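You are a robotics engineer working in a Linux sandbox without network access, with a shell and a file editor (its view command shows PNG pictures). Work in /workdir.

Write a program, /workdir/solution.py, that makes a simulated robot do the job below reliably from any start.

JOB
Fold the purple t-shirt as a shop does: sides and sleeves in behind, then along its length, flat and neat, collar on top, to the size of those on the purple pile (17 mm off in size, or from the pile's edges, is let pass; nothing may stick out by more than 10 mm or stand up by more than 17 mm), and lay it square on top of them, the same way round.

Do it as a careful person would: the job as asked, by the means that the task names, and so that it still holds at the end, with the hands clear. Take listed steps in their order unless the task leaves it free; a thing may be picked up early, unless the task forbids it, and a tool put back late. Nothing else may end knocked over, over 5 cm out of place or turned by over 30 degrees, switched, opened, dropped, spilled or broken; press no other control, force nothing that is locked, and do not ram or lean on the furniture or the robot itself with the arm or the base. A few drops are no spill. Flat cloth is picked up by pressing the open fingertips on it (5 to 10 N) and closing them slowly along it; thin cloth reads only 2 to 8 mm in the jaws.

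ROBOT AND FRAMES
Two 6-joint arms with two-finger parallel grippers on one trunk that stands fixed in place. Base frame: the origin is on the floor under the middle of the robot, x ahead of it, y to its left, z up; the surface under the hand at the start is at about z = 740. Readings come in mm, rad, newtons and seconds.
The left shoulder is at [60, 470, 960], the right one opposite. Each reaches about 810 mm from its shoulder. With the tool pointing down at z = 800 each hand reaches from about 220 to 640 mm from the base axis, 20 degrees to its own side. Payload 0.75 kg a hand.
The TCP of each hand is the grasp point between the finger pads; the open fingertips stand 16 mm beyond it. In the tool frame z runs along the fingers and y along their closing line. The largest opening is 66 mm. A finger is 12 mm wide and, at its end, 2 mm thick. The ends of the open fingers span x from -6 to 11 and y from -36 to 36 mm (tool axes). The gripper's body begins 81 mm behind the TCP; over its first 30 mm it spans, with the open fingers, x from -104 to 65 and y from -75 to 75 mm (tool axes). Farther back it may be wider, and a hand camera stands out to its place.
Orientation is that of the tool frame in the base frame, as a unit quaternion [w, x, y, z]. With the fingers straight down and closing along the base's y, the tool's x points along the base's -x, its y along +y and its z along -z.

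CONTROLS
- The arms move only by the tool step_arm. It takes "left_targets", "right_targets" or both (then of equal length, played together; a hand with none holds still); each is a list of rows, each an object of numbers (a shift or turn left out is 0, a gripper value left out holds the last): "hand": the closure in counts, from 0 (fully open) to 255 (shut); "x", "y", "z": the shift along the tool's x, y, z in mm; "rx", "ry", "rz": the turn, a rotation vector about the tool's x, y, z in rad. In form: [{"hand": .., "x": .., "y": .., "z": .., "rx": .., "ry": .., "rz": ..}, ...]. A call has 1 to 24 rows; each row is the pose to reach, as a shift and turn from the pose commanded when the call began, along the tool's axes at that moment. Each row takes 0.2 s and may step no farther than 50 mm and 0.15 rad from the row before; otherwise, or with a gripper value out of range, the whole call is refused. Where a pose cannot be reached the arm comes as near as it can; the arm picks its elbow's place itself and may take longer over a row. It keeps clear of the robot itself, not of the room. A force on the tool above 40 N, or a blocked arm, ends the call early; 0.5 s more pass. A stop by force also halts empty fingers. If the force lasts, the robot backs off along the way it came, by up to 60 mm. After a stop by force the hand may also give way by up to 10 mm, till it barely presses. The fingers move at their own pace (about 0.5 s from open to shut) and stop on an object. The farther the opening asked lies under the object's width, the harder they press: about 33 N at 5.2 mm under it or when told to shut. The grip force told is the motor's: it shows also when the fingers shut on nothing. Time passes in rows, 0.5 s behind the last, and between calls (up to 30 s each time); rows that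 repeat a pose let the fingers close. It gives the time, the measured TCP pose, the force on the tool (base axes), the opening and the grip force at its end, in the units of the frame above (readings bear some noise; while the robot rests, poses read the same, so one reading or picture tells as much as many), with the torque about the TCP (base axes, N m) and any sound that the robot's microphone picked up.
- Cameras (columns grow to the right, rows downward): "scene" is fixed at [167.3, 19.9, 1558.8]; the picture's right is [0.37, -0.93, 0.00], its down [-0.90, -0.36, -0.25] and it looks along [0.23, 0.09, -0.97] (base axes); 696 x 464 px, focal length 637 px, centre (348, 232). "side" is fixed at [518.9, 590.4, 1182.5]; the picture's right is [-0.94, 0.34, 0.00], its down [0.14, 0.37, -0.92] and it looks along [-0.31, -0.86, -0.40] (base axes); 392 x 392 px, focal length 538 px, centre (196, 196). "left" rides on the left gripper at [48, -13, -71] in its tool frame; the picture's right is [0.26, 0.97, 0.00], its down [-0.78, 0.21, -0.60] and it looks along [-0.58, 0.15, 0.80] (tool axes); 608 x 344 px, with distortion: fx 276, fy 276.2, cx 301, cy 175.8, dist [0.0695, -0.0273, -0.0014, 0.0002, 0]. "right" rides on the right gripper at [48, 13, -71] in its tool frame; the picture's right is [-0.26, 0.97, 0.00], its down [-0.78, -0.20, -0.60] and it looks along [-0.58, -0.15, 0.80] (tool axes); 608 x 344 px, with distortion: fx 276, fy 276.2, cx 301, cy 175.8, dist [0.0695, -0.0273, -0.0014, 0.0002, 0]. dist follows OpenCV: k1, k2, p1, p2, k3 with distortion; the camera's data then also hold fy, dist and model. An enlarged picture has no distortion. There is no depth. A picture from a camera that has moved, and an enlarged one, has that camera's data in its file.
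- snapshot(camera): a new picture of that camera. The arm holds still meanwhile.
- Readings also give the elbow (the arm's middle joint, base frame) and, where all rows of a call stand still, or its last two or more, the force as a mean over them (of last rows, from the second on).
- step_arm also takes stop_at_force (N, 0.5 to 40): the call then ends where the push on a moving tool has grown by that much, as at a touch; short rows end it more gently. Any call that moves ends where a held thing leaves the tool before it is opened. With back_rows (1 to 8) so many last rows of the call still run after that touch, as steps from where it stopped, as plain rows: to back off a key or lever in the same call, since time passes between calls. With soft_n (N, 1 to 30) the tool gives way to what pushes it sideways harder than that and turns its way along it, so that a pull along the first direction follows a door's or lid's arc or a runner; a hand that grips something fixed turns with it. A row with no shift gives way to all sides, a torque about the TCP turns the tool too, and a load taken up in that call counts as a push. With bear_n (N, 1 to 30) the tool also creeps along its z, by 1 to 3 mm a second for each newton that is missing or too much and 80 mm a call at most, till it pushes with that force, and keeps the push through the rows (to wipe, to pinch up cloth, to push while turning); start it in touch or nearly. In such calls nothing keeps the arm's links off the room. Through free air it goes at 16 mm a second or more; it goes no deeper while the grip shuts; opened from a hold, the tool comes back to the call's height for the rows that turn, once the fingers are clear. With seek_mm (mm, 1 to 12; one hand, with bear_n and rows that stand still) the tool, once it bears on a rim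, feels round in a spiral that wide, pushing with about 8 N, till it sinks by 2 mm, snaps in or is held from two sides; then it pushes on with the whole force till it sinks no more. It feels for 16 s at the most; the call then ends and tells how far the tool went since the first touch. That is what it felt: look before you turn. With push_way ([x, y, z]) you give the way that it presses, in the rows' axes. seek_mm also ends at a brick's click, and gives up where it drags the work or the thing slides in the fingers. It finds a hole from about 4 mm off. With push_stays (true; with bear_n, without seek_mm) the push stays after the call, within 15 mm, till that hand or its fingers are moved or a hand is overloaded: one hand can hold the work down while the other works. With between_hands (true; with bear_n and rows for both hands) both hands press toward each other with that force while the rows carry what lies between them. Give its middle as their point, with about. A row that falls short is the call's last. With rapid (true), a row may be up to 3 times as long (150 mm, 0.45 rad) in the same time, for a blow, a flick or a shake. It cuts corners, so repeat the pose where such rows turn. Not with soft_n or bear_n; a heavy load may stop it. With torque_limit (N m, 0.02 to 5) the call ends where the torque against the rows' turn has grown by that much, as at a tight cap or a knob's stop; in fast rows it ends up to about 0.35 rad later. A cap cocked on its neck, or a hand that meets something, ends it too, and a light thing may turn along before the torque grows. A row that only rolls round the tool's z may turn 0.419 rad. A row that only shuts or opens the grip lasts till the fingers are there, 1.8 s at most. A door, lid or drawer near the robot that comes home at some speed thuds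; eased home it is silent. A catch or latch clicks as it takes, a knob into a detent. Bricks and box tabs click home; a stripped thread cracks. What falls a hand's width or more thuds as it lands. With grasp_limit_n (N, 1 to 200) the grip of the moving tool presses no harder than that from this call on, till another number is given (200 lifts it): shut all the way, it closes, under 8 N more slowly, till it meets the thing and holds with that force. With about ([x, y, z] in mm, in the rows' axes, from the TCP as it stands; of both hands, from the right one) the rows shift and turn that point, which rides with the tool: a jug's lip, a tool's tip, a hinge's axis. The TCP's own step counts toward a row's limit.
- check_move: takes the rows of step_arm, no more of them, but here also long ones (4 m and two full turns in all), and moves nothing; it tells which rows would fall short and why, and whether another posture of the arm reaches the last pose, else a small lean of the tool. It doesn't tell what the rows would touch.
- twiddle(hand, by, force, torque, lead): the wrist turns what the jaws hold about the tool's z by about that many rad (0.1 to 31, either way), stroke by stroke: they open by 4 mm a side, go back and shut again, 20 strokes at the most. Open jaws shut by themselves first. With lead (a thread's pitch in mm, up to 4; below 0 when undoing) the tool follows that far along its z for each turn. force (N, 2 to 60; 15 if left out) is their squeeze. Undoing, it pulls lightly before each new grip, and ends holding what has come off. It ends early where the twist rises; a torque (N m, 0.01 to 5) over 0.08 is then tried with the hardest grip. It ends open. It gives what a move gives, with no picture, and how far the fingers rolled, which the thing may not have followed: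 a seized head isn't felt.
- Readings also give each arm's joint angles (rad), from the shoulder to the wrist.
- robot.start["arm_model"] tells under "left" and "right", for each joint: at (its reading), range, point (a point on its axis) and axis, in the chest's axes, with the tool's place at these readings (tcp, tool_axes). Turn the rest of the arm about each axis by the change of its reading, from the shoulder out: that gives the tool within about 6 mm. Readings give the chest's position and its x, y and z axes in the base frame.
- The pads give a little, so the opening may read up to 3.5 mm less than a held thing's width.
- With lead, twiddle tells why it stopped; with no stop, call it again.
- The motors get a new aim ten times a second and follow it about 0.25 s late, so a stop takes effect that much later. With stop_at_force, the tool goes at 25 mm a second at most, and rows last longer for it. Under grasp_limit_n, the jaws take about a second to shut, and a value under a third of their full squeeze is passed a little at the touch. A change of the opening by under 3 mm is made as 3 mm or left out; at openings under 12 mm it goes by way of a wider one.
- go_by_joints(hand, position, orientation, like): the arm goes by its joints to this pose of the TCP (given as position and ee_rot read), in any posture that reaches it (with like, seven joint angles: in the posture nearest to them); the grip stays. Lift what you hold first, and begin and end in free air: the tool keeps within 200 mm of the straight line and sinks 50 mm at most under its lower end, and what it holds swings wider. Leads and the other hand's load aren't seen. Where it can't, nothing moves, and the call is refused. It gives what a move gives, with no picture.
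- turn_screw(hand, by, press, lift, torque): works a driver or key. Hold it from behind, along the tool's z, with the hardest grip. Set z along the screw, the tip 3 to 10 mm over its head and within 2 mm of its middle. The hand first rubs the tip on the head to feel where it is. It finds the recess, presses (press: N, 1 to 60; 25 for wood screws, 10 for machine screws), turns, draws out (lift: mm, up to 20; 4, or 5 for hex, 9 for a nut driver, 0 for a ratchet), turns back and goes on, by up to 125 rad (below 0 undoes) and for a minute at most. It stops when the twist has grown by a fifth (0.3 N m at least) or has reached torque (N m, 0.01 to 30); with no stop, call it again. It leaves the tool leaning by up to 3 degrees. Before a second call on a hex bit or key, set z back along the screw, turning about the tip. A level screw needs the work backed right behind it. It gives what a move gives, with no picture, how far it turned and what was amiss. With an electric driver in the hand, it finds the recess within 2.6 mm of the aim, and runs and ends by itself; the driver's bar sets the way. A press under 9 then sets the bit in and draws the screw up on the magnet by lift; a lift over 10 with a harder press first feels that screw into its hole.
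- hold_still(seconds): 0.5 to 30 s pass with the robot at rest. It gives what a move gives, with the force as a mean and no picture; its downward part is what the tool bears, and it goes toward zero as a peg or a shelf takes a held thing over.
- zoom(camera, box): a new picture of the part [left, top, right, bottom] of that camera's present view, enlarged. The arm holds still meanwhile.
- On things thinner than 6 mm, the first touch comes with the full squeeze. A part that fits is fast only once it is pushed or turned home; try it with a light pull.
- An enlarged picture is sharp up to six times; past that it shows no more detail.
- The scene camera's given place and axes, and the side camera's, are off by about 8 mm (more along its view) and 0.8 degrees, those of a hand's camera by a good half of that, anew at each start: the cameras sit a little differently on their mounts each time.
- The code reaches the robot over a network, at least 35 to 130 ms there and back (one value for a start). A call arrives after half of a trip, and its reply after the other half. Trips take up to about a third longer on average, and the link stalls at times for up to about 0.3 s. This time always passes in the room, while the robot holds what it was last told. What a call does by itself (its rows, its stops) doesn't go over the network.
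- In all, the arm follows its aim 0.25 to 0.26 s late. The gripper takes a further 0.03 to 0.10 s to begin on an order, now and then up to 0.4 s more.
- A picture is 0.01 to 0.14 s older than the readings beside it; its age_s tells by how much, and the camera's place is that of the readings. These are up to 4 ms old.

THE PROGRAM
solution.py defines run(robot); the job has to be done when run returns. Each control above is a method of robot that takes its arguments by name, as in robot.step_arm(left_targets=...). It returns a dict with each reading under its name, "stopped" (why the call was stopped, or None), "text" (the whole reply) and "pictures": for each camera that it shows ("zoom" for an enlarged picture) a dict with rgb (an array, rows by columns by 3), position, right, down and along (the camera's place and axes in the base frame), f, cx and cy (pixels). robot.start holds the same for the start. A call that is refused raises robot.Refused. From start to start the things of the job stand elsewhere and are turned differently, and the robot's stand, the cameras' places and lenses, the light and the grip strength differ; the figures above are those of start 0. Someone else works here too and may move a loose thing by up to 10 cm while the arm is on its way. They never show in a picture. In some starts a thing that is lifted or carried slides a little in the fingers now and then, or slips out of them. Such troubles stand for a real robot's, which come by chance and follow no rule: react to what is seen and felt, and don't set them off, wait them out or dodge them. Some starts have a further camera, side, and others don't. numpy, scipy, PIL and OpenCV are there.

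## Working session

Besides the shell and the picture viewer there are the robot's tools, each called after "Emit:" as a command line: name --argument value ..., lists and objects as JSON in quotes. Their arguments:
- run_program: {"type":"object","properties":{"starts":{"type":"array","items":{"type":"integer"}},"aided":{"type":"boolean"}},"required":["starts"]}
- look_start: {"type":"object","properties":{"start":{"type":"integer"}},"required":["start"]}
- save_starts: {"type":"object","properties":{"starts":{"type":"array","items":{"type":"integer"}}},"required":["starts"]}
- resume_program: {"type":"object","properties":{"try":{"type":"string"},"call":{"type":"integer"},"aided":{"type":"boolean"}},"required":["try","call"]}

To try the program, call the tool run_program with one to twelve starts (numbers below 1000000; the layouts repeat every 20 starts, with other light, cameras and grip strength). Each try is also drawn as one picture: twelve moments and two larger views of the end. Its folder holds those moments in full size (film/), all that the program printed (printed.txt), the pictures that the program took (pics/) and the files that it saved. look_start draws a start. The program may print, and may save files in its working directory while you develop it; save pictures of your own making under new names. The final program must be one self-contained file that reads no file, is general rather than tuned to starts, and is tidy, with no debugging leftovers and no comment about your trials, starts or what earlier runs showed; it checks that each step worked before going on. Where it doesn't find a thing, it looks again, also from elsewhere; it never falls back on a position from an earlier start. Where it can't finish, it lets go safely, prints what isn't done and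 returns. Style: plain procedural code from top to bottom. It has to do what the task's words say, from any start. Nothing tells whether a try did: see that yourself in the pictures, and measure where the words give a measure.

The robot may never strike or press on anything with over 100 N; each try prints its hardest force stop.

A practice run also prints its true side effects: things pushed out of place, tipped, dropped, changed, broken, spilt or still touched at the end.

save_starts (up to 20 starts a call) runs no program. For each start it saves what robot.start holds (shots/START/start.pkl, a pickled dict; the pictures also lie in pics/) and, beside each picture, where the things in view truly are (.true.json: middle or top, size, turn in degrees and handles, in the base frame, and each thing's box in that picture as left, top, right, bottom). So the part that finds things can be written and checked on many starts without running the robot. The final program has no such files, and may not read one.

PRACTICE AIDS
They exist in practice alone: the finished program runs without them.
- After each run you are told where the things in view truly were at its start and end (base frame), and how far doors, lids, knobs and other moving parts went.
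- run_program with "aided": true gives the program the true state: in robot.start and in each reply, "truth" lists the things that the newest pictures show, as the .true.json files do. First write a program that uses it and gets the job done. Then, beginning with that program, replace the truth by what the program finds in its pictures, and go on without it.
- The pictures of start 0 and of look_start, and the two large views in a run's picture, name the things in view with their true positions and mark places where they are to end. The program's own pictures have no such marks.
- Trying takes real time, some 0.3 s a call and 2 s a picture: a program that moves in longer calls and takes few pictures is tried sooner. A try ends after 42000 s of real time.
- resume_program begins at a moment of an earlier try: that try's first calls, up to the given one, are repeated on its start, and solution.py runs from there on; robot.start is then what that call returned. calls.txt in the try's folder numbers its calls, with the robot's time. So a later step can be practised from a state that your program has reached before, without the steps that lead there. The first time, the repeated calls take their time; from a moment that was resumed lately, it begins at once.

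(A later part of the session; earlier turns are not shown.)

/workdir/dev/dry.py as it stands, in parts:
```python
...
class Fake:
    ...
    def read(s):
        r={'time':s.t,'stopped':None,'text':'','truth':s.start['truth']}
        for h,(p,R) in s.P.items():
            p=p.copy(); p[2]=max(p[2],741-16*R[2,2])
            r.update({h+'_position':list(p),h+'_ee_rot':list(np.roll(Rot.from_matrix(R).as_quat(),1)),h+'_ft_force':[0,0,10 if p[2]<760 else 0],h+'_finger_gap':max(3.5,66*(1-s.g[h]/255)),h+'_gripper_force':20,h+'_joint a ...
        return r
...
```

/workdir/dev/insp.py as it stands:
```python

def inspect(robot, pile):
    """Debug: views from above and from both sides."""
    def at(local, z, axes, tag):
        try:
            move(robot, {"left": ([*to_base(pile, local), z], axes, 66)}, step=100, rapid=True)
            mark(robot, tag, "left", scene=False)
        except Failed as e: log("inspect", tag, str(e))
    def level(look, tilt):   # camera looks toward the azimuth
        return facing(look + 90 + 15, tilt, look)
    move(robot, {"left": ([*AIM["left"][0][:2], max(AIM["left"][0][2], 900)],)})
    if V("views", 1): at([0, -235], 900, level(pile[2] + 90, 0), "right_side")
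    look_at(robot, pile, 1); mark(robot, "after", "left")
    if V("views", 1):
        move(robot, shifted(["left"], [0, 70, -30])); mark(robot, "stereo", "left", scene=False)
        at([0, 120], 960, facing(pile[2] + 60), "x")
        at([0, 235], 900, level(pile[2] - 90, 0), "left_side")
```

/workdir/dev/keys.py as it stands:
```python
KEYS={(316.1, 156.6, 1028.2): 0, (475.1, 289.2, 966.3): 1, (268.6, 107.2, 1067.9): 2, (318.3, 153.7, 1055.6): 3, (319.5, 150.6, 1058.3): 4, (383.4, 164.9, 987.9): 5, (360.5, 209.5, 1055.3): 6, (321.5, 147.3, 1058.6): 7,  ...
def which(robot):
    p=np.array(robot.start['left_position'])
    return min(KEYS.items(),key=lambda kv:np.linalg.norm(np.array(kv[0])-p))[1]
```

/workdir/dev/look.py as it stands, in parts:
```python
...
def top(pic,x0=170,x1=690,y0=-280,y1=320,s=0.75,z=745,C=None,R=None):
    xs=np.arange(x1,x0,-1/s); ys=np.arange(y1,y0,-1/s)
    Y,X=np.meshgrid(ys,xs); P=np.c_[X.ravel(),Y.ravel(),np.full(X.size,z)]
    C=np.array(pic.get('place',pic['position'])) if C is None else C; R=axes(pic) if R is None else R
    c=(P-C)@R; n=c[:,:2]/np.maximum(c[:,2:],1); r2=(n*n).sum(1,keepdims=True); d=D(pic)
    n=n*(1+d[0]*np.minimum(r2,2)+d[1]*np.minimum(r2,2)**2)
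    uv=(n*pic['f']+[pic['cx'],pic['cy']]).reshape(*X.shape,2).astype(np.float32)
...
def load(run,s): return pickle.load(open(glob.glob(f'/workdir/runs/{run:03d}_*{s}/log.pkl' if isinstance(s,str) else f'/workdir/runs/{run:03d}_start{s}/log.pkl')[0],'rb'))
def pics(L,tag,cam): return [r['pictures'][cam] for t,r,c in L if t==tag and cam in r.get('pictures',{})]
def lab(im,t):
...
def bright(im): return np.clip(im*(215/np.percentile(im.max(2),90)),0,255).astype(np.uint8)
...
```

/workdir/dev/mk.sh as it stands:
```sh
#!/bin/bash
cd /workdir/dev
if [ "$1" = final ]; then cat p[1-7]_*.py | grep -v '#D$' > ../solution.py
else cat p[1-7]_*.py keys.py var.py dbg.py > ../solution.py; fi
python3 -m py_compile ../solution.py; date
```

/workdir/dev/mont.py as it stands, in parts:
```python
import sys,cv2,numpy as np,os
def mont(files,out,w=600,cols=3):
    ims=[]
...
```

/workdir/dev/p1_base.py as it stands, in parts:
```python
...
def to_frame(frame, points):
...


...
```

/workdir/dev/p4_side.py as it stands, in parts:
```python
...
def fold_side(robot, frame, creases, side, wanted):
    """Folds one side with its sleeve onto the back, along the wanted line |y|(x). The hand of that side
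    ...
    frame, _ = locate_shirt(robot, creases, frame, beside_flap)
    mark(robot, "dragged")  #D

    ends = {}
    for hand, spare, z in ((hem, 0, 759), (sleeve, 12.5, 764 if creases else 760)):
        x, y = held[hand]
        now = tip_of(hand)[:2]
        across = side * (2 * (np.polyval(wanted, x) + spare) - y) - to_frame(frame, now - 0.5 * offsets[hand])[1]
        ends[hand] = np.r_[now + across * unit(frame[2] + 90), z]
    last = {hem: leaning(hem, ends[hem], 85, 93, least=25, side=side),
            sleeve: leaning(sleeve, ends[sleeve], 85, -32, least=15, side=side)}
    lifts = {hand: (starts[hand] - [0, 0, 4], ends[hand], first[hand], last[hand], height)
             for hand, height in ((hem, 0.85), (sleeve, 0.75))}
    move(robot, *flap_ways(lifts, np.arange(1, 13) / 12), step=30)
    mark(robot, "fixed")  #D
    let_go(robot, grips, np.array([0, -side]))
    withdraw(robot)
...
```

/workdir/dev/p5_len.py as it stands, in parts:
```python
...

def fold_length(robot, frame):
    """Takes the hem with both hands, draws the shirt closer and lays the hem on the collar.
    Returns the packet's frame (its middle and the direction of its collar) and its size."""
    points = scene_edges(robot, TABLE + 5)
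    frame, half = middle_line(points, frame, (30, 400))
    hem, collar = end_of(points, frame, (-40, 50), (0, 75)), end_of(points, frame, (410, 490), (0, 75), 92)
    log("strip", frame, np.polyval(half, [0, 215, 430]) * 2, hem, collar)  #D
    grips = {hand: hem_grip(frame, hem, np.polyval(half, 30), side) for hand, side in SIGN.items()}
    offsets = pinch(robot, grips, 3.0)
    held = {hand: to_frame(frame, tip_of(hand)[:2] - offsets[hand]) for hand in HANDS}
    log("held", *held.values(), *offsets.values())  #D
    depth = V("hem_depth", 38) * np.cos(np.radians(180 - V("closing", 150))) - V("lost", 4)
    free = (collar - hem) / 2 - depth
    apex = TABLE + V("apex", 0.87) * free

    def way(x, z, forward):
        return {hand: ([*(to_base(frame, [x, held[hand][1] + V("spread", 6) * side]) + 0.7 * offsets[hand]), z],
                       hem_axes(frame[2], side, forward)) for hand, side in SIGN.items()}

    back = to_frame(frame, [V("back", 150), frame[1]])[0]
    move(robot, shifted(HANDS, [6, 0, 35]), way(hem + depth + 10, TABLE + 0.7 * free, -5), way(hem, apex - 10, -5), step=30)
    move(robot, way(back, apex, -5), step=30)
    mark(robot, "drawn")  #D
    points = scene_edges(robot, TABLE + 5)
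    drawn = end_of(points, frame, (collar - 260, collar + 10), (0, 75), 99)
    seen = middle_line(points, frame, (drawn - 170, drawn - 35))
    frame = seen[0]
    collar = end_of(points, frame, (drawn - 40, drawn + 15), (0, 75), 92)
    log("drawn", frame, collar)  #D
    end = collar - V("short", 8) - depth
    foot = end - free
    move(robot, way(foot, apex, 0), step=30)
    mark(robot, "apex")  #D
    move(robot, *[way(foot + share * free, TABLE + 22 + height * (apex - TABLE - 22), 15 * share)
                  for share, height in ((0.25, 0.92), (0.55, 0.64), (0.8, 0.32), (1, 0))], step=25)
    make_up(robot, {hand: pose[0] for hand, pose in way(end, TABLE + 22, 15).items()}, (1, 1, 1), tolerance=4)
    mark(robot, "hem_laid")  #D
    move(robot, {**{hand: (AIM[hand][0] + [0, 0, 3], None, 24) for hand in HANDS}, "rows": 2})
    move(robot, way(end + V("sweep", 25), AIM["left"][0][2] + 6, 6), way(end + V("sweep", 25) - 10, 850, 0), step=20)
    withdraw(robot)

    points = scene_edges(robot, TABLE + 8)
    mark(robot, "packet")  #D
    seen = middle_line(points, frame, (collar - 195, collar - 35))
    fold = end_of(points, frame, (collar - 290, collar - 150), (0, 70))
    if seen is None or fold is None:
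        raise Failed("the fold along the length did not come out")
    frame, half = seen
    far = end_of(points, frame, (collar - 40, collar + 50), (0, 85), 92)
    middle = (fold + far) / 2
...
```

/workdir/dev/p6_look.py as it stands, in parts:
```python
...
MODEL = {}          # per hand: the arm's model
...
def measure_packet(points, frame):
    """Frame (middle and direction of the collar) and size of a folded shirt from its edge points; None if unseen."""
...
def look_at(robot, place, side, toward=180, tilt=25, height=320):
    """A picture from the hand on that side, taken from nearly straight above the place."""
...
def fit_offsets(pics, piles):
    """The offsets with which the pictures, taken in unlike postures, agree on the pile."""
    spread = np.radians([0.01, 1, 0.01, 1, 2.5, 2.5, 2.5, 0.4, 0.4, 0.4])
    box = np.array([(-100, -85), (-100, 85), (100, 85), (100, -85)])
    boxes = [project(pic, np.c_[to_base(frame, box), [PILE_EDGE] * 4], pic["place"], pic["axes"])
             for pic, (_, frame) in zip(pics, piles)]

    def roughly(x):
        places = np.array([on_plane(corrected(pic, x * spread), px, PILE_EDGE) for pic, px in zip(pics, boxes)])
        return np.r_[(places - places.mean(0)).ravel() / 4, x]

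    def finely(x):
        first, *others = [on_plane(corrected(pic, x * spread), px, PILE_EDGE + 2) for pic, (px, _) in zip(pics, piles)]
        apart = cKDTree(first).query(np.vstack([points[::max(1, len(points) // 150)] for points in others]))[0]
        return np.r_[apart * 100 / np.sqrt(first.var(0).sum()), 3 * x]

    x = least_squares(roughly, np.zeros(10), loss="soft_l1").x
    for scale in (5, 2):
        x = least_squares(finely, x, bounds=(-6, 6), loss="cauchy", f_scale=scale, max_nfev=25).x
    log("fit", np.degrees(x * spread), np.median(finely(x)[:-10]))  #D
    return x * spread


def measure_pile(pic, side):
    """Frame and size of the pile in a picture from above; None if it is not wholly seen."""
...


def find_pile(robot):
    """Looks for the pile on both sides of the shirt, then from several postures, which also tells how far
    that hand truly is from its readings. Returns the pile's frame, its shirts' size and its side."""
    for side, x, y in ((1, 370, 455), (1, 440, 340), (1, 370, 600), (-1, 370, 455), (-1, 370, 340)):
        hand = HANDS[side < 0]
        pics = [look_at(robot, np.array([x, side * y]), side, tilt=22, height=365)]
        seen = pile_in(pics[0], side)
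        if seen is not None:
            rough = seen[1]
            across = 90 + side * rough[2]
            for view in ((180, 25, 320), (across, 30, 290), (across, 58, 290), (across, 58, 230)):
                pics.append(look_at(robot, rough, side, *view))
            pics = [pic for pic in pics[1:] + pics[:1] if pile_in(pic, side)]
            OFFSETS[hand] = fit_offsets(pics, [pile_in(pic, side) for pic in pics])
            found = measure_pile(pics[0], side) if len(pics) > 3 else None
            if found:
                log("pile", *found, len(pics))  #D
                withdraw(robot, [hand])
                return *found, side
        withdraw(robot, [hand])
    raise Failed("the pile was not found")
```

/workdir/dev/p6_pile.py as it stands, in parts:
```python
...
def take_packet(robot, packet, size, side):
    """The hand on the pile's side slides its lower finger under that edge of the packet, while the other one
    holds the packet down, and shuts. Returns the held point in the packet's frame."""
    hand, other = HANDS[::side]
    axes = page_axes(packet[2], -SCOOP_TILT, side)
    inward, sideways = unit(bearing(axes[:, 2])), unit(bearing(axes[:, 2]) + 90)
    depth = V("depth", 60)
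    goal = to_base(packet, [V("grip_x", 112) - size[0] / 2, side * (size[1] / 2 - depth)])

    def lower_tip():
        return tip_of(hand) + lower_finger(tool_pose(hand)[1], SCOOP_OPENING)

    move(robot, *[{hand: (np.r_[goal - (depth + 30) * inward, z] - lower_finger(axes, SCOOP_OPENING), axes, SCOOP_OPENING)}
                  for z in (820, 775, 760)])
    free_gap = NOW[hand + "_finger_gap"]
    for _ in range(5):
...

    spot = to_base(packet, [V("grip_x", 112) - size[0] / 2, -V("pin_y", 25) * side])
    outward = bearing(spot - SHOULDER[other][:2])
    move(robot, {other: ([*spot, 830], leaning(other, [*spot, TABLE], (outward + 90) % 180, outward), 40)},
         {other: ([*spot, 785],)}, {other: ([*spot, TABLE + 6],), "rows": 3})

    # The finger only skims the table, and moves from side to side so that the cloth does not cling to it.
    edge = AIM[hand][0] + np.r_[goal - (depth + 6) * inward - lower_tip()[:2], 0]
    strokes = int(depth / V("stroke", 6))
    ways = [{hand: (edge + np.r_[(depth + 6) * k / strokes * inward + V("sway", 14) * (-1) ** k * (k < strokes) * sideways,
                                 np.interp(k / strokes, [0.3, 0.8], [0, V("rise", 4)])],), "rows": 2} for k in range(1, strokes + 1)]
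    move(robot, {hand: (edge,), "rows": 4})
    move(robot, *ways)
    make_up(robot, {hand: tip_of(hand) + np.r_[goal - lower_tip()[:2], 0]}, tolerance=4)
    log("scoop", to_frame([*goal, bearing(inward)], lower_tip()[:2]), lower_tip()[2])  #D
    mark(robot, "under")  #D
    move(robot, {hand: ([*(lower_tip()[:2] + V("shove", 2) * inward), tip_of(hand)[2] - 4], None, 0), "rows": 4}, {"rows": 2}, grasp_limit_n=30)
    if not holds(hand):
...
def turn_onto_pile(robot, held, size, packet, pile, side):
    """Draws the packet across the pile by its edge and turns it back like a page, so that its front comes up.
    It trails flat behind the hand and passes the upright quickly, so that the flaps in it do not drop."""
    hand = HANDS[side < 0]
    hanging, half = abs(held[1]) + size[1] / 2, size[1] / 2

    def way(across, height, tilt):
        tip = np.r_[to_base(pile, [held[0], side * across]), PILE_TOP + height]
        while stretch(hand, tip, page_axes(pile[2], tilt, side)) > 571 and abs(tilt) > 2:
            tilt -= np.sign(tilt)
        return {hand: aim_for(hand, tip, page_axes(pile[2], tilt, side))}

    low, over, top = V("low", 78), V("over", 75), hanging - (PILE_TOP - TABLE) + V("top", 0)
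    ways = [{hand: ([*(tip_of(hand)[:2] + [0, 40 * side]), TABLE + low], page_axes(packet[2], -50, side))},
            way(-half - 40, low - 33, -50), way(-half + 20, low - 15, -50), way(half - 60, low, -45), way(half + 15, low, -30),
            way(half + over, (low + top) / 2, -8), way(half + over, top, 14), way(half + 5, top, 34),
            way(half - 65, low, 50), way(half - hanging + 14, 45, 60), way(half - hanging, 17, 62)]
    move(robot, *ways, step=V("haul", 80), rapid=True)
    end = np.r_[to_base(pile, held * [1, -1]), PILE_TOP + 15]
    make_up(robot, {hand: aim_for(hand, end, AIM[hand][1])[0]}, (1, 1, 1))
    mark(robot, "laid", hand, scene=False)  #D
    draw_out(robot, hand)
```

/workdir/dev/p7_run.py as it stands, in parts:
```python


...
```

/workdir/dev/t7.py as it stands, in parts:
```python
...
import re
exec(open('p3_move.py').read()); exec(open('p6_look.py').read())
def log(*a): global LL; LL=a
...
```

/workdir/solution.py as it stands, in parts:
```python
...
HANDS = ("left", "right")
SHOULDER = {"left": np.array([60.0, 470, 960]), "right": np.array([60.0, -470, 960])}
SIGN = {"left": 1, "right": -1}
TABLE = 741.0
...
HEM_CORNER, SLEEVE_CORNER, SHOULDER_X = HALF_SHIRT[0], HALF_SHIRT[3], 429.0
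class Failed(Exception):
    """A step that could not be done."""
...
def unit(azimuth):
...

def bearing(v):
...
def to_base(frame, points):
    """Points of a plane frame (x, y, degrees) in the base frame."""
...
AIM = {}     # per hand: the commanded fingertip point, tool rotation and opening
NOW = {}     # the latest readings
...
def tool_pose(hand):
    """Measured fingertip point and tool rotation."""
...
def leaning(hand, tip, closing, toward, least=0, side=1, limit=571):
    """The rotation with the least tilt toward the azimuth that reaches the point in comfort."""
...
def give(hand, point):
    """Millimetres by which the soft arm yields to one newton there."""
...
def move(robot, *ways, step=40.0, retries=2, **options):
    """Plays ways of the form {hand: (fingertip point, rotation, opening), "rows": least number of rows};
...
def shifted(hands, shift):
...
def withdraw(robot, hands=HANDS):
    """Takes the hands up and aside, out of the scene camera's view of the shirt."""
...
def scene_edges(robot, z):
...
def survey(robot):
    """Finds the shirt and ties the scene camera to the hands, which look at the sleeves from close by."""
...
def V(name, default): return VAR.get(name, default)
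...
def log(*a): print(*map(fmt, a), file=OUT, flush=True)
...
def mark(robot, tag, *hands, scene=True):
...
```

View /workdir/pics/m.png

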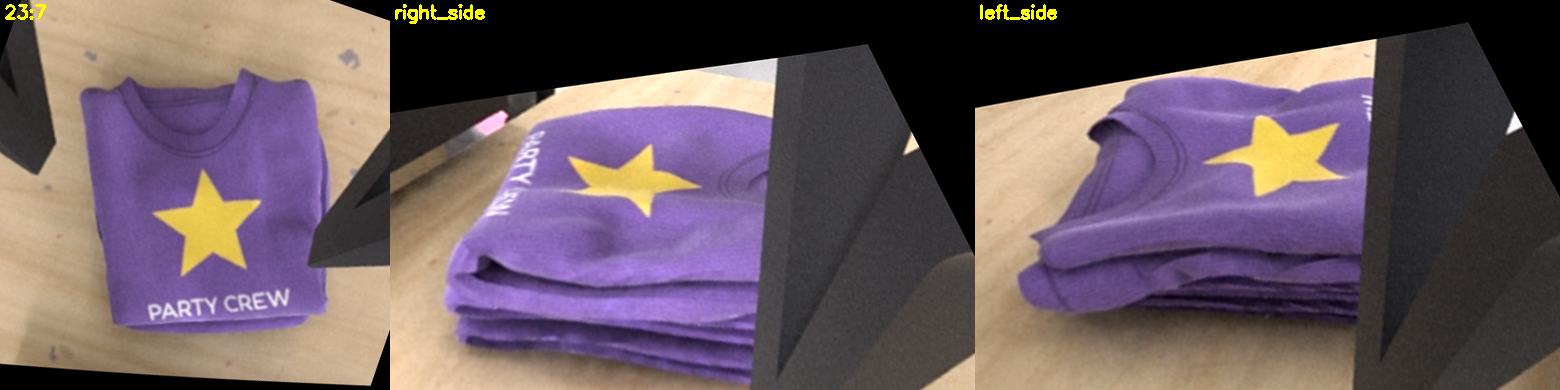

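```bash
cd /workdir/dev; python3 - <<'EOF'
s=open('p6_look.py').read()
s=s.replace("[0.01, 1, 0.01, 1, 2.5, 2.5, 2.5, 0.4, 0.4, 0.4]","[0.01, 0.6, 0.01, 0.6, 2.5, 2.5, 2.5, 0.4, 0.4, 0.4]")
s=s.replace("for view in ((180, 25, 320), (across, 30, 290),","for view in ((180, 25, 320), (180, 30, 250), (across, 30, 290),")
open('p6_look.py','w').write(s)

s=open('p4_side.py').read()
s=s.replace("ends[hand] = np.r_[now + across * unit(frame[2] + 90), z]","ends[hand] = np.r_[now + across * unit(frame[2] + 90) + abs(across) * wanted[0] * V('skew', 0.7) * unit(frame[2]), z]")
open('p4_side.py','w').write(s)

s=open('p5_len.py').read()
s=s.replace("def fold_length(robot, frame):","def fold_length(robot, frame, length, offset):")
s=s.replace('''    free = (collar - hem) / 2 - depth
''','''    short = np.clip(2 * (length + V("used", 10)) - (collar - hem), 8, 45)
    free = (collar - hem - short) / 2 + 4 - depth
''')
s=s.replace('''held[hand][1] + V("spread", 6) * side])''','''held[hand][1] + V("spread", 6) * side + offset * max(forward, 0) / 15])''')
s=s.replace('''collar - V("short", 8) - depth''','''collar - short - depth''')
a=s.index("    points = scene_edges(robot, TABLE + 8)")
s=s[:a]+'''    return locate_packet(robot, np.r_[to_base(frame, [collar - length / 2, 0]), frame[2]])


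def locate_packet(robot, guess):
    """Frame and size of the folded shirt on the table."""
    found = measure_packet(scene_edges(robot, TABLE + 8), guess)
    mark(robot, "packet")  #D
    if found is None:
        raise Failed("the fold along the length did not come out")
    log("packet", *found)  #D
    return found


def press_crease(robot, packet, size):
    """Sets the springy fold along the length by pressing the open fingertips on it, from end to end."""
    for hand, side in SIGN.items():
        for across in (size[1] / 2 - 27, 21):
            spot = to_base(packet, [9 - size[0] / 2, side * across])
            axes = leaning(hand, [*spot, TABLE], 90 + packet[2], bearing(spot - SHOULDER[hand][:2]))
            move(robot, {hand: ([*spot, 805], axes, 32)}, {hand: ([*spot, 785],)},
                 {hand: ([*spot, TABLE + 4 - 9 * give(hand, spot)],), "rows": 3}, {"rows": 1}, {hand: ([*spot, 805],), "rows": 2})
        withdraw(robot, [hand])
'''
open('p5_len.py','w').write(s)

s=open('p6_pile.py').read()
s=s.replace('''    move(robot, *ways, step=V("haul", 80), rapid=True)
''','''    if V("fast", 0):
        ways[3:9] = [way(half - 45, low, -39), way(half + over, (low + top) / 2, -16), way(half + over - 10, top, 7), way(half - 15, top - 5, 30), way(half - 80, low - 5, 52)]
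    move(robot, *ways, step=V("haul", 80) if not V("fast", 0) else 135, rapid=True)
''')
s=s.replace('depth = V("depth", 60)','depth = V("depth", 48)').replace('V("grip_x", 112) - size[0] / 2','V("grip_x", 6)').replace('V("stroke", 6)','V("stroke", 5)').replace('V("sway", 14)','V("sway", 20)')
open('p6_pile.py','w').write(s)

open('p7_run.py','w').write('''

# ---------------------------------------------------------------- the job

def run(robot):
    NOW.update(robot.start)
    MODEL.update(robot.start["arm_model"])
    for hand in HANDS:
        AIM[hand] = [*tool_pose(hand), 66]
    frame = survey(robot)
    pile, size, side = find_pile(robot)
    size = size + 7
    creases = {}
    taper = V("taper", 12) / SHOULDER_X
    wanted = np.array([taper, size[1] / 2 - taper * (SHOULDER_X - 95)])
    frame, creases[-1] = fold_side(robot, frame, creases, -1, wanted)
    frame, creases[1] = fold_side(robot, frame, creases, 1, 2 * wanted - creases[-1])
    packet, made = fold_length(robot, frame, size[0] - 4 * V("press", 0), side * V("offset", 5))
    if V("press", 0):
        press_crease(robot, packet, made)
        packet, made = locate_packet(robot, packet)
    again = measure_pile(look_at(robot, pile, side), side)
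    log("again", *again)  #D
    withdraw(robot, ["left"])
    held = take_packet(robot, packet, made, side)
    turn_onto_pile(robot, held, made, packet, pile, side)
    inspect(robot, pile)  #D
''')
s=open('insp.py').read()
s=s.replace('''        move(robot, shifted(["left"], [0, 70, -30])); mark(robot, "stereo", "left", scene=False)
''','')
open('insp.py','w').write(s)
EOF
cat > var.py <<'EOF'
VARIANTS = {0: dict(), 1: dict(top=-15, press=1), 3: dict(top=-28), 4: dict(over=55, top=-15, press=1), 5: dict(over=55), 6: dict(top=-15, fast=1, press=1),
 7: dict(), 9: dict(top=-28, fast=1, press=1), 10: dict(over=55, top=-15, fast=1), 16: dict(top=-15, press=1), 17: dict(over=45, top=10), 18: dict(top=-15, press=1, over=60)}
EOF
sed -i 's/cat p\[1-7\]_\*.py keys.py/cat p[1-7]_*.py insp.py keys.py/' mk.sh; ./mk.sh
cat > dry2.py <<'EOF'
import sys,os,numpy as np
from dry import Fake
os.makedirs('/tmp/dry',exist_ok=True); os.chdir('/tmp/dry')
for n in map(int,sys.argv[1:]):
    g={}; exec(compile(open('/workdir/solution.py').read(),'sol','exec'),g); g['DRY']=True
    f=Fake(n%20); pile=np.array(g['PILES'][n%20],float) if 'PILES' in g else np.array([380,480,10.])
    def loc(robot,creases,guess=None,part=None): return (np.array([200,19.7,0.]) if guess is None else np.array(guess,float)),None
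    g['locate_shirt']=loc; g['corner_near']=lambda pic,e,*a,**k:e; g['fit_shape']=lambda p,poly,fr,*a,**k:np.array(fr,float)
    g['side_line']=lambda *a,**k:np.array([12/431,82.5]); g['fingertip_in']=lambda p,e,*a:e[:2]
    g['calibrate_mount']=lambda h,p:g['MOUNT'].update({h:np.array([48,-13*g['SIGN'][h],-71.])})
    g['calibrate_scene']=lambda p,f:(g['SCENE'].update(place=p['place'],axes=p['axes']),f)[1]
    g['edge_points']=lambda *a:np.c_[np.full(60,236+218.),np.linspace(-20,90,60)]
    E=iter([-8,436,-8,-8,275,275,52,275]); g['end_of']=lambda p,f,span,*a:next(E)
    g['pile_in']=lambda p,s:(np.zeros((9,2)),pile); g['fit_offsets']=lambda *a:np.radians([0,0,0,0,float(os.environ.get('ROLL',0)),0,0,0,0,0])
    g['measure_pile']=lambda *a:(pile,np.array([216,176.])); g['measure_packet']=lambda p,fr:(np.array(fr),np.array([223,183.]))
    print('start',n); g['run'](f); print(' time',round(f.t),'calls',f.calls)
EOF
CL=3 python3 dry2.py 0 1 4 6 9 17 18
```

```text
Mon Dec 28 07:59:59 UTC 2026
start 0
  call 37 run>fold_side>withdraw left to [280. 310. 950.] err 0 jmargin 0.35 wrist 543 q6 0.22 clear 116
 time 127 calls 65
start 1
  call 37 run>fold_side>withdraw left to [280. 310. 950.] err 0 jmargin 0.35 wrist 543 q6 0.22 clear 116
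 time 144 calls 71
start 4
  call 37 run>fold_side>withdraw left to [280. 310. 950.] err 0 jmargin 0.35 wrist 543 q6 0.22 clear 116
 time 143 calls 71
start 6
  call 37 run>fold_side>withdraw left to [280. 310. 950.] err 0 jmargin 0.35 wrist 543 q6 0.22 clear 116
 time 142 calls 71
start 9
  call 37 run>fold_side>withdraw left to [280. 310. 950.] err 0 jmargin 0.35 wrist 543 q6 0.22 clear 116
 time 143 calls 71
start 17
  call 37 run>fold_side>withdraw left to [280. 310. 950.] err 0 jmargin 0.35 wrist 543 q6 0.22 clear 116
 time 128 calls 65
start 18
  call 37 run>fold_side>withdraw left to [280. 310. 950.] err 0 jmargin 0.35 wrist 543 q6 0.22 clear 116
 time 144 calls 71
```

```bash
cd /workdir/dev; sed -i 's/log("again", \*again)/log("again", *(again or []))/' p7_run.py; ./mk.sh
```

```text
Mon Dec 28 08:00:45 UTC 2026
```

Emit:
run_program --starts '[0,1,3,4,5,6,7,9,10,16,17,18]' --aided true

```text
start 0: the program ran to its end; ended at 145 s after 140 calls; force stops 0; side effects: none; picture: runs/027_start0/film.png
truly, at the start (base frame, mm): purple t-shirt middle [431.0, 20.0, 742.0], its own corners (two of the hem, then the upper outer ends) [[200.0, -147.0, 742.0], [200.0, 186.0, 742.0], [546.0, 272.0, 743.0], [546.0, -232.0, 743.0]], the middle of its top edge [634.0, 20.0, 742.0], 100% lying open; folded purple t-shirt middle [380.0, 494.0, 771.0], turned -59.0 degrees; folded purple t-shirt middle [392.0, 489.0, 750.0], turned -62.0 degrees
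truly, at the end (base frame, mm): purple t-shirt middle [373.0, 488.0, 798.0], its own corners (two of the hem, then the upper outer ends) [[441.0, 575.0, 807.0], [471.0, 531.0, 789.0], [373.0, 553.0, 805.0], [422.0, 467.0, 798.0]], the middle of its top edge [449.0, 563.0, 800.0], 24% lying open; folded purple t-shirt middle [380.0, 494.0, 771.0], turned -59.0 degrees; folded purple t-shirt middle [392.0, 489.0, 750.0], turned -62.0 degrees; confetti tube middle [570.0, -474.0, 845.0], turned -95.0 degrees

start 1: the program ran to its end; ended at 161 s after 147 calls; force stops 0; side effects: none; picture: runs/027_start1/film.png
truly, at the start (base frame, mm): purple t-shirt middle [431.0, 20.0, 742.0], its own corners (two of the hem, then the upper outer ends) [[200.0, -147.0, 742.0], [200.0, 186.0, 742.0], [546.0, 272.0, 743.0], [546.0, -232.0, 743.0]], the middle of its top edge [634.0, 20.0, 742.0], 100% lying open; folded purple t-shirt middle [449.0, 488.0, 771.0], turned -88.0 degrees; folded purple t-shirt middle [460.0, 482.0, 750.0], turned -90.0 degrees
truly, at the end (base frame, mm): purple t-shirt middle [444.0, 494.0, 794.0], its own corners (two of the hem, then the upper outer ends) [[544.0, 528.0, 787.0], [541.0, 459.0, 792.0], [484.0, 543.0, 791.0], [476.0, 443.0, 800.0]], the middle of its top edge [554.0, 515.0, 785.0], 27% lying open; folded purple t-shirt middle [449.0, 486.0, 771.0], turned -88.0 degrees; folded purple t-shirt middle [460.0, 479.0, 750.0], turned -91.0 degrees; confetti tube middle [570.0, -474.0, 845.0], turned -95.0 degrees; confetti tube middle [575.0, -557.0, 845.0], turned -88.0 degrees

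start 3: the program ran to its end; ended at 137 s after 124 calls; force stops 1, the hardest at 46 N; side effects: none; picture: runs/027_start3/film.png
truly, at the start (base frame, mm): purple t-shirt middle [431.0, 20.0, 742.0], its own corners (two of the hem, then the upper outer ends) [[200.0, -147.0, 742.0], [200.0, 186.0, 742.0], [546.0, 272.0, 743.0], [546.0, -232.0, 743.0]], the middle of its top edge [634.0, 20.0, 742.0], 100% lying open; folded purple t-shirt middle [357.0, 418.0, 771.0], turned -108.0 degrees; confetti tube middle [570.0, -474.0, 845.0], turned -95.0 degrees; folded purple t-shirt middle [363.0, 409.0, 750.0], turned -111.0 degrees
truly, at the end (base frame, mm): purple t-shirt middle [340.0, 429.0, 793.0], its own corners (two of the hem, then the upper outer ends) [[449.0, 435.0, 788.0], [403.0, 381.0, 795.0], [406.0, 462.0, 791.0], [350.0, 373.0, 798.0]], the middle of its top edge [451.0, 403.0, 783.0], 29% lying open; folded purple t-shirt middle [357.0, 419.0, 771.0], turned -109.0 degrees; folded purple t-shirt middle [363.0, 409.0, 750.0], turned -111.0 degrees; confetti tube middle [570.0, -474.0, 845.0], turned -95.0 degrees; confetti tube middle [575.0, -557.0, 845.0], turned -88.0 degrees
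STOP 84.3 ['fold_length', 'pinch'] stopped in row 2 (left hand): the force on the tool passed its limit a

start 4: the program ran to its end; ended at 181 s after 149 calls; force stops 0; side effects: none; picture: runs/027_start4/film.png
truly, at the start (base frame, mm): purple t-shirt middle [431.0, 20.0, 742.0], its own corners (two of the hem, then the upper outer ends) [[200.0, -147.0, 742.0], [200.0, 186.0, 742.0], [546.0, 272.0, 743.0], [546.0, -232.0, 743.0]], the middle of its top edge [634.0, 20.0, 742.0], 100% lying open; confetti tube middle [570.0, -474.0, 845.0], turned -95.0 degrees; folded purple t-shirt middle [319.0, 380.0, 771.0], turned -68.0 degrees; folded purple t-shirt middle [332.0, 377.0, 750.0], turned -70.0 degrees; bubble tub middle [568.0, -467.0, 1172.0], turned -89.0 degrees; confetti tube middle [575.0, -557.0, 845.0], turned -88.0 degrees
truly, at the end (base frame, mm): purple t-shirt middle [313.0, 366.0, 800.0], its own corners (two of the hem, then the upper outer ends) [[396.0, 452.0, 815.0], [421.0, 400.0, 792.0], [327.0, 428.0, 814.0], [341.0, 342.0, 795.0]], the middle of its top edge [392.0, 432.0, 807.0], 22% lying open; folded purple t-shirt middle [319.0, 380.0, 771.0], turned -68.0 degrees; folded purple t-shirt middle [332.0, 377.0, 750.0], turned -70.0 degrees; confetti tube middle [570.0, -474.0, 845.0], turned -95.0 degrees; bubble tub middle [568.0, -467.0, 1172.0], turned -89.0 degrees; confetti tube middle [575.0, -557.0, 845.0], turned -88.0 degrees

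start 5: the program ran to its end; ended at 148 s after 125 calls; force stops 0; side effects: wk pile was pushed out of place; picture: runs/027_start5/film.png
truly, at the start (base frame, mm): purple t-shirt middle [431.0, 20.0, 742.0], its own corners (two of the hem, then the upper outer ends) [[200.0, -147.0, 742.0], [200.0, 186.0, 742.0], [546.0, 272.0, 743.0], [546.0, -232.0, 743.0]], the middle of its top edge [634.0, 20.0, 742.0], 100% lying open; folded purple t-shirt middle [416.0, 475.0, 771.0], turned -118.0 degrees; folded purple t-shirt middle [420.0, 468.0, 750.0], turned -121.0 degrees
truly, at the end (base frame, mm): purple t-shirt middle [369.0, 436.0, 801.0], its own corners (two of the hem, then the upper outer ends) [[469.0, 419.0, 810.0], [431.0, 375.0, 791.0], [432.0, 447.0, 811.0], [384.0, 389.0, 797.0]], the middle of its top edge [478.0, 399.0, 796.0], 22% lying open; folded purple t-shirt middle [378.0, 433.0, 771.0], turned -120.0 degrees; folded purple t-shirt middle [382.0, 426.0, 750.0], turned -122.0 degrees; confetti tube middle [570.0, -474.0, 845.0], turned -95.0 degrees; bubble tub middle [568.0, -467.0, 1172.0], turned -89.0 degrees; confetti tube middle [575.0, -557.0, 845.0], turned -88.0 degrees

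start 6: the program ran to its end; ended at 163 s after 147 calls; force stops 0; side effects: none; picture: runs/027_start6/film.png
truly, at the start (base frame, mm): purple t-shirt middle [431.0, 20.0, 742.0], its own corners (two of the hem, then the upper outer ends) [[200.0, -147.0, 742.0], [200.0, 186.0, 742.0], [546.0, 272.0, 743.0], [546.0, -232.0, 743.0]], the middle of its top edge [634.0, 20.0, 742.0], 100% lying open; folded purple t-shirt middle [321.0, 401.0, 771.0], turned -94.0 degrees; folded purple t-shirt middle [331.0, 388.0, 750.0], turned -97.0 degrees; confetti tube middle [570.0, -474.0, 845.0], turned -95.0 degrees
truly, at the end (base frame, mm): purple t-shirt middle [314.0, 406.0, 795.0], its own corners (two of the hem, then the upper outer ends) [[429.0, 445.0, 787.0], [413.0, 378.0, 789.0], [354.0, 459.0, 791.0], [342.0, 348.0, 801.0]], the middle of its top edge [418.0, 416.0, 786.0], 26% lying open; folded purple t-shirt middle [321.0, 401.0, 771.0], turned -94.0 degrees; folded purple t-shirt middle [331.0, 388.0, 750.0], turned -97.0 degrees; confetti tube middle [570.0, -474.0, 845.0], turned -95.0 degrees; confetti tube middle [575.0, -557.0, 845.0], turned -88.0 degrees

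start 7: the program ran to its end; ended at 140 s after 139 calls; force stops 0; side effects: none; picture: runs/027_start7/film.png
truly, at the start (base frame, mm): purple t-shirt middle [431.0, 20.0, 742.0], its own corners (two of the hem, then the upper outer ends) [[200.0, -147.0, 742.0], [200.0, 186.0, 742.0], [546.0, 272.0, 743.0], [546.0, -232.0, 743.0]], the middle of its top edge [634.0, 20.0, 742.0], 100% lying open; confetti tube middle [570.0, -474.0, 845.0], turned -95.0 degrees; folded purple t-shirt middle [378.0, 486.0, 771.0], turned -71.0 degrees
truly, at the end (base frame, mm): purple t-shirt middle [380.0, 488.0, 795.0], its own corners (two of the hem, then the upper outer ends) [[455.0, 556.0, 795.0], [470.0, 498.0, 790.0], [403.0, 557.0, 804.0], [430.0, 453.0, 795.0]], the middle of its top edge [474.0, 547.0, 784.0], 26% lying open; folded purple t-shirt middle [378.0, 486.0, 771.0], turned -71.0 degrees; folded purple t-shirt middle [391.0, 485.0, 750.0], turned -74.0 degrees; confetti tube middle [570.0, -474.0, 845.0], turned -95.0 degrees

start 9: the program ran to its end; ended at 166 s after 132 calls; force stops 0; side effects: none; picture: runs/027_start9/film.png
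truly, at the start (base frame, mm): purple t-shirt middle [431.0, 20.0, 742.0], its own corners (two of the hem, then the upper outer ends) [[200.0, -147.0, 742.0], [200.0, 186.0, 742.0], [546.0, 272.0, 743.0], [546.0, -232.0, 743.0]], the middle of its top edge [634.0, 20.0, 742.0], 100% lying open; folded purple t-shirt middle [361.0, 522.0, 771.0], turned -75.0 degrees; folded purple t-shirt middle [374.0, 524.0, 750.0], turned -77.0 degrees; confetti tube middle [570.0, -474.0, 845.0], turned -95.0 degrees
truly, at the end (base frame, mm): purple t-shirt middle [356.0, 512.0, 797.0], its own corners (two of the hem, then the upper outer ends) [[445.0, 591.0, 804.0], [456.0, 509.0, 789.0], [382.0, 571.0, 808.0], [396.0, 478.0, 801.0]], the middle of its top edge [448.0, 565.0, 787.0], 25% lying open; folded purple t-shirt middle [361.0, 523.0, 771.0], turned -75.0 degrees; folded purple t-shirt middle [374.0, 524.0, 750.0], turned -77.0 degrees; confetti tube middle [570.0, -474.0, 845.0], turned -95.0 degrees; confetti tube middle [575.0, -557.0, 845.0], turned -88.0 degrees

start 10: the program ran to its end; ended at 144 s after 123 calls; force stops 0; side effects: none; picture: runs/027_start10/film.png
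truly, at the start (base frame, mm): purple t-shirt middle [431.0, 20.0, 742.0], its own corners (two of the hem, then the upper outer ends) [[200.0, -147.0, 742.0], [200.0, 186.0, 742.0], [546.0, 272.0, 743.0], [546.0, -232.0, 743.0]], the middle of its top edge [634.0, 20.0, 742.0], 100% lying open; folded purple t-shirt middle [385.0, 513.0, 771.0], turned -82.0 degrees; folded purple t-shirt middle [399.0, 512.0, 750.0], turned -85.0 degrees; bubble tub middle [568.0, -467.0, 1172.0], turned -89.0 degrees
truly, at the end (base frame, mm): purple t-shirt middle [376.0, 500.0, 803.0], its own corners (two of the hem, then the upper outer ends) [[455.0, 559.0, 812.0], [461.0, 507.0, 792.0], [416.0, 553.0, 803.0], [412.0, 480.0, 796.0]], the middle of its top edge [476.0, 542.0, 785.0], 20% lying open; folded purple t-shirt middle [385.0, 522.0, 771.0], turned -85.0 degrees; folded purple t-shirt middle [399.0, 512.0, 750.0], turned -85.0 degrees; confetti tube middle [570.0, -474.0, 845.0], turned -95.0 degrees; bubble tub middle [568.0, -467.0, 1172.0], turned -89.0 degrees; confetti tube middle [575.0, -557.0, 845.0], turned -88.0 degrees

start 16: the program ran to its end; ended at 164 s after 149 calls; force stops 0; side effects: none; picture: runs/027_start16/film.png
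truly, at the start (base frame, mm): purple t-shirt middle [431.0, 20.0, 742.0], its own corners (two of the hem, then the upper outer ends) [[200.0, -147.0, 742.0], [200.0, 186.0, 742.0], [546.0, 272.0, 743.0], [546.0, -232.0, 743.0]], the middle of its top edge [634.0, 20.0, 742.0], 100% lying open; folded purple t-shirt middle [376.0, 406.0, 771.0], turned -72.0 degrees; folded purple t-shirt middle [389.0, 406.0, 750.0], turned -75.0 degrees
truly, at the end (base frame, mm): purple t-shirt middle [365.0, 401.0, 797.0], its own corners (two of the hem, then the upper outer ends) [[459.0, 466.0, 798.0], [470.0, 410.0, 788.0], [379.0, 461.0, 809.0], [413.0, 368.0, 795.0]], the middle of its top edge [457.0, 454.0, 795.0], 24% lying open; folded purple t-shirt middle [375.0, 408.0, 771.0], turned -73.0 degrees; folded purple t-shirt middle [388.0, 408.0, 750.0], turned -75.0 degrees; confetti tube middle [570.0, -474.0, 845.0], turned -95.0 degrees; confetti tube middle [575.0, -557.0, 845.0], turned -88.0 degrees

start 17: the program ran to its end; ended at 64 s after 59 calls; force stops 0; side effects: none; picture: runs/027_start17/film.png
truly, at the start (base frame, mm): purple t-shirt middle [431.0, 20.0, 742.0], its own corners (two of the hem, then the upper outer ends) [[200.0, -147.0, 742.0], [200.0, 186.0, 742.0], [546.0, 272.0, 743.0], [546.0, -232.0, 743.0]], the middle of its top edge [634.0, 20.0, 742.0], 100% lying open; confetti tube middle [570.0, -474.0, 845.0], turned -95.0 degrees; bubble tub middle [568.0, -467.0, 1172.0], turned -89.0 degrees; folded purple t-shirt middle [306.0, 505.0, 771.0], turned -95.0 degrees; confetti tube middle [575.0, -557.0, 845.0], turned -88.0 degrees; folded purple t-shirt middle [316.0, 492.0, 750.0],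 turned -97.0 degrees
truly, at the end (base frame, mm): purple t-shirt middle [431.0, 20.0, 742.0], its own corners (two of the hem, then the upper outer ends) [[200.0, -147.0, 742.0], [200.0, 186.0, 742.0], [546.0, 272.0, 743.0], [546.0, -232.0, 743.0]], the middle of its top edge [634.0, 20.0, 742.0], 100% lying open; folded purple t-shirt middle [306.0, 505.0, 771.0], turned -95.0 degrees; folded purple t-shirt middle [316.0, 492.0, 750.0], turned -97.0 degrees; confetti tube middle [570.0, -474.0, 845.0], turned -95.0 degrees; bubble tub middle [568.0, -467.0, 1172.0], turned -89.0 degrees; confetti tube middle [575.0, -557.0, 845.0], turned -88.0 degrees
FAILED the pile was not found

start 18: the program ran to its end; ended at 166 s after 133 calls; force stops 0; side effects: none; picture: runs/027_start18/film.png
truly, at the start (base frame, mm): purple t-shirt middle [431.0, 20.0, 742.0], its own corners (two of the hem, then the upper outer ends) [[200.0, -147.0, 742.0], [200.0, 186.0, 742.0], [546.0, 272.0, 743.0], [546.0, -232.0, 743.0]], the middle of its top edge [634.0, 20.0, 742.0], 100% lying open; confetti tube middle [570.0, -474.0, 845.0], turned -95.0 degrees; folded purple t-shirt middle [463.0, 511.0, 771.0], turned -79.0 degrees; folded purple t-shirt middle [476.0, 512.0, 750.0], turned -81.0 degrees
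truly, at the end (base frame, mm): purple t-shirt middle [453.0, 499.0, 799.0], its own corners (two of the hem, then the upper outer ends) [[545.0, 559.0, 809.0], [562.0, 502.0, 790.0], [479.0, 548.0, 815.0], [495.0, 462.0, 795.0]], the middle of its top edge [546.0, 558.0, 812.0], 22% lying open; folded purple t-shirt middle [463.0, 510.0, 771.0], turned -79.0 degrees; folded purple t-shirt middle [476.0, 511.0, 750.0], turned -81.0 degrees; confetti tube middle [570.0, -474.0, 845.0], turned -95.0 degrees; confetti tube middle [575.0, -557.0, 845.0], turned -88.0 degrees
```

```bash
cd /workdir/dev; cat > vt.py <<'EOF'
# vt.py RUN s1,s2,... [tag] : views from above, in the (final true) pile frame
from look import *
import sys,re
exec(open('p1_base.py').read())
run=int(sys.argv[1]); ims=[]; tag=sys.argv[3] if len(sys.argv)>3 else 'after'
for s in map(int,sys.argv[2].split(',')):
    L=load(run,s); T=[t for x in L[::-1] for t in x[1].get('truth',[])]
    p=[t for t in T if t['name'].startswith('folded') and t['centre'][2]>760][0]; c=np.r_[p['centre'][:2],p['yaw']+90]
    t=[t for t in T if t['name']=='purple t-shirt'][0]; I=lambda a:np.round(to_frame(c,np.array(a)[...,:2])).astype(int).tolist()
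    print(s,'own',I(t['own_corners']),'neck',I(t['neck']),'top',t['top_z'],'c',I(t['centre']),t['centre'][2],'corners',I(t['corners']))
    P=pics(L,tag,'left')
    if not P: continue
    im=bright(top(P[-1],c[0]-190,c[0]+190,c[1]-190,c[1]+190,1.2,797))
    M=cv2.getRotationMatrix2D((228,228),-c[2],1); ims.append(lab(cv2.warpAffine(im,M,(456,456))[43:413,43:413],s))
mont(ims,'../pics/m.png',370,4)
EOF
python3 vt.py 27 0,1,3,4,5,6,7,9,10,16,18; cat var.py
```

```text
0 own [[94, 38], [97, -15], [24, 54], [22, -45]] neck [95, 24] top 827.0 c [-9, -2] 798.0 corners [[105, 74], [-112, 66], [-88, -92], [92, -69]]
1 own [[96, 39], [91, -30], [37, 56], [25, -44]] neck [106, 25] top 819.0 c [-5, 8] 794.0 corners [[93, 111], [-103, 99], [-105, -74], [93, -71]]
3 own [[82, 45], [56, -21], [32, 57], [8, -46]] neck [94, 15] top 824.0 c [-19, 4] 793.0 corners [[-118, 96], [-114, -81], [90, -80], [90, 97]]
4 own [[98, 38], [102, -20], [25, 42], [6, -43]] neck [87, 21] top 831.0 c [-11, -11] 800.0 corners [[96, 65], [-118, 41], [-91, -98], [100, -83]]
5 own [[86, 33], [75, -24], [40, 39], [27, -35]] neck [104, 21] top 838.0 c [-9, -2] 801.0 corners [[-108, 44], [-96, -81], [91, -79], [118, 70]]
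6 own [[105, 51], [93, -17], [29, 60], [25, -51]] neck [96, 22] top 818.0 c [-7, 4] 795.0 corners [[82, 108], [-103, 77], [-99, -85], [92, -78]]
7 own [[96, 41], [91, -19], [47, 59], [38, -48]] neck [111, 26] top 822.0 c [3, 1] 795.0 corners [[123, 77], [-104, 79], [-86, -91], [112, -69]]
9 own [[99, 44], [88, -38], [33, 41], [22, -53]] neck [95, 18] top 823.0 c [-8, -9] 797.0 corners [[112, 61], [-110, 64], [-96, -94], [83, -101]]
10 own [[73, 31], [74, -22], [34, 28], [23, -44]] neck [92, 12] top 841.0 c [-11, -21] 803.0 corners [[116, 53], [-108, 17], [-90, -102], [94, -97]]
16 own [[97, 31], [91, -26], [19, 50], [25, -49]] neck [92, 20] top 822.0 c [-12, -4] 797.0 corners [[104, 71], [-110, 59], [-97, -91], [75, -91]]
18 own [[90, 32], [96, -27], [23, 34], [22, -53]] neck [91, 31] top 826.0 c [-12, -9] 799.0 corners [[95, 59], [-117, 55], [-93, -98], [99, -60]]
VARIANTS = {0: dict(), 1: dict(top=-15, press=1), 3: dict(top=-28), 4: dict(over=55, top=-15, press=1), 5: dict(over=55), 6: dict(top=-15, fast=1, press=1),
 7: dict(), 9: dict(top=-28, fast=1, press=1), 10: dict(over=55, top=-15, fast=1), 16: dict(top=-15, press=1), 17: dict(over=45, top=10), 18: dict(top=-15, press=1, over=60)}
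```

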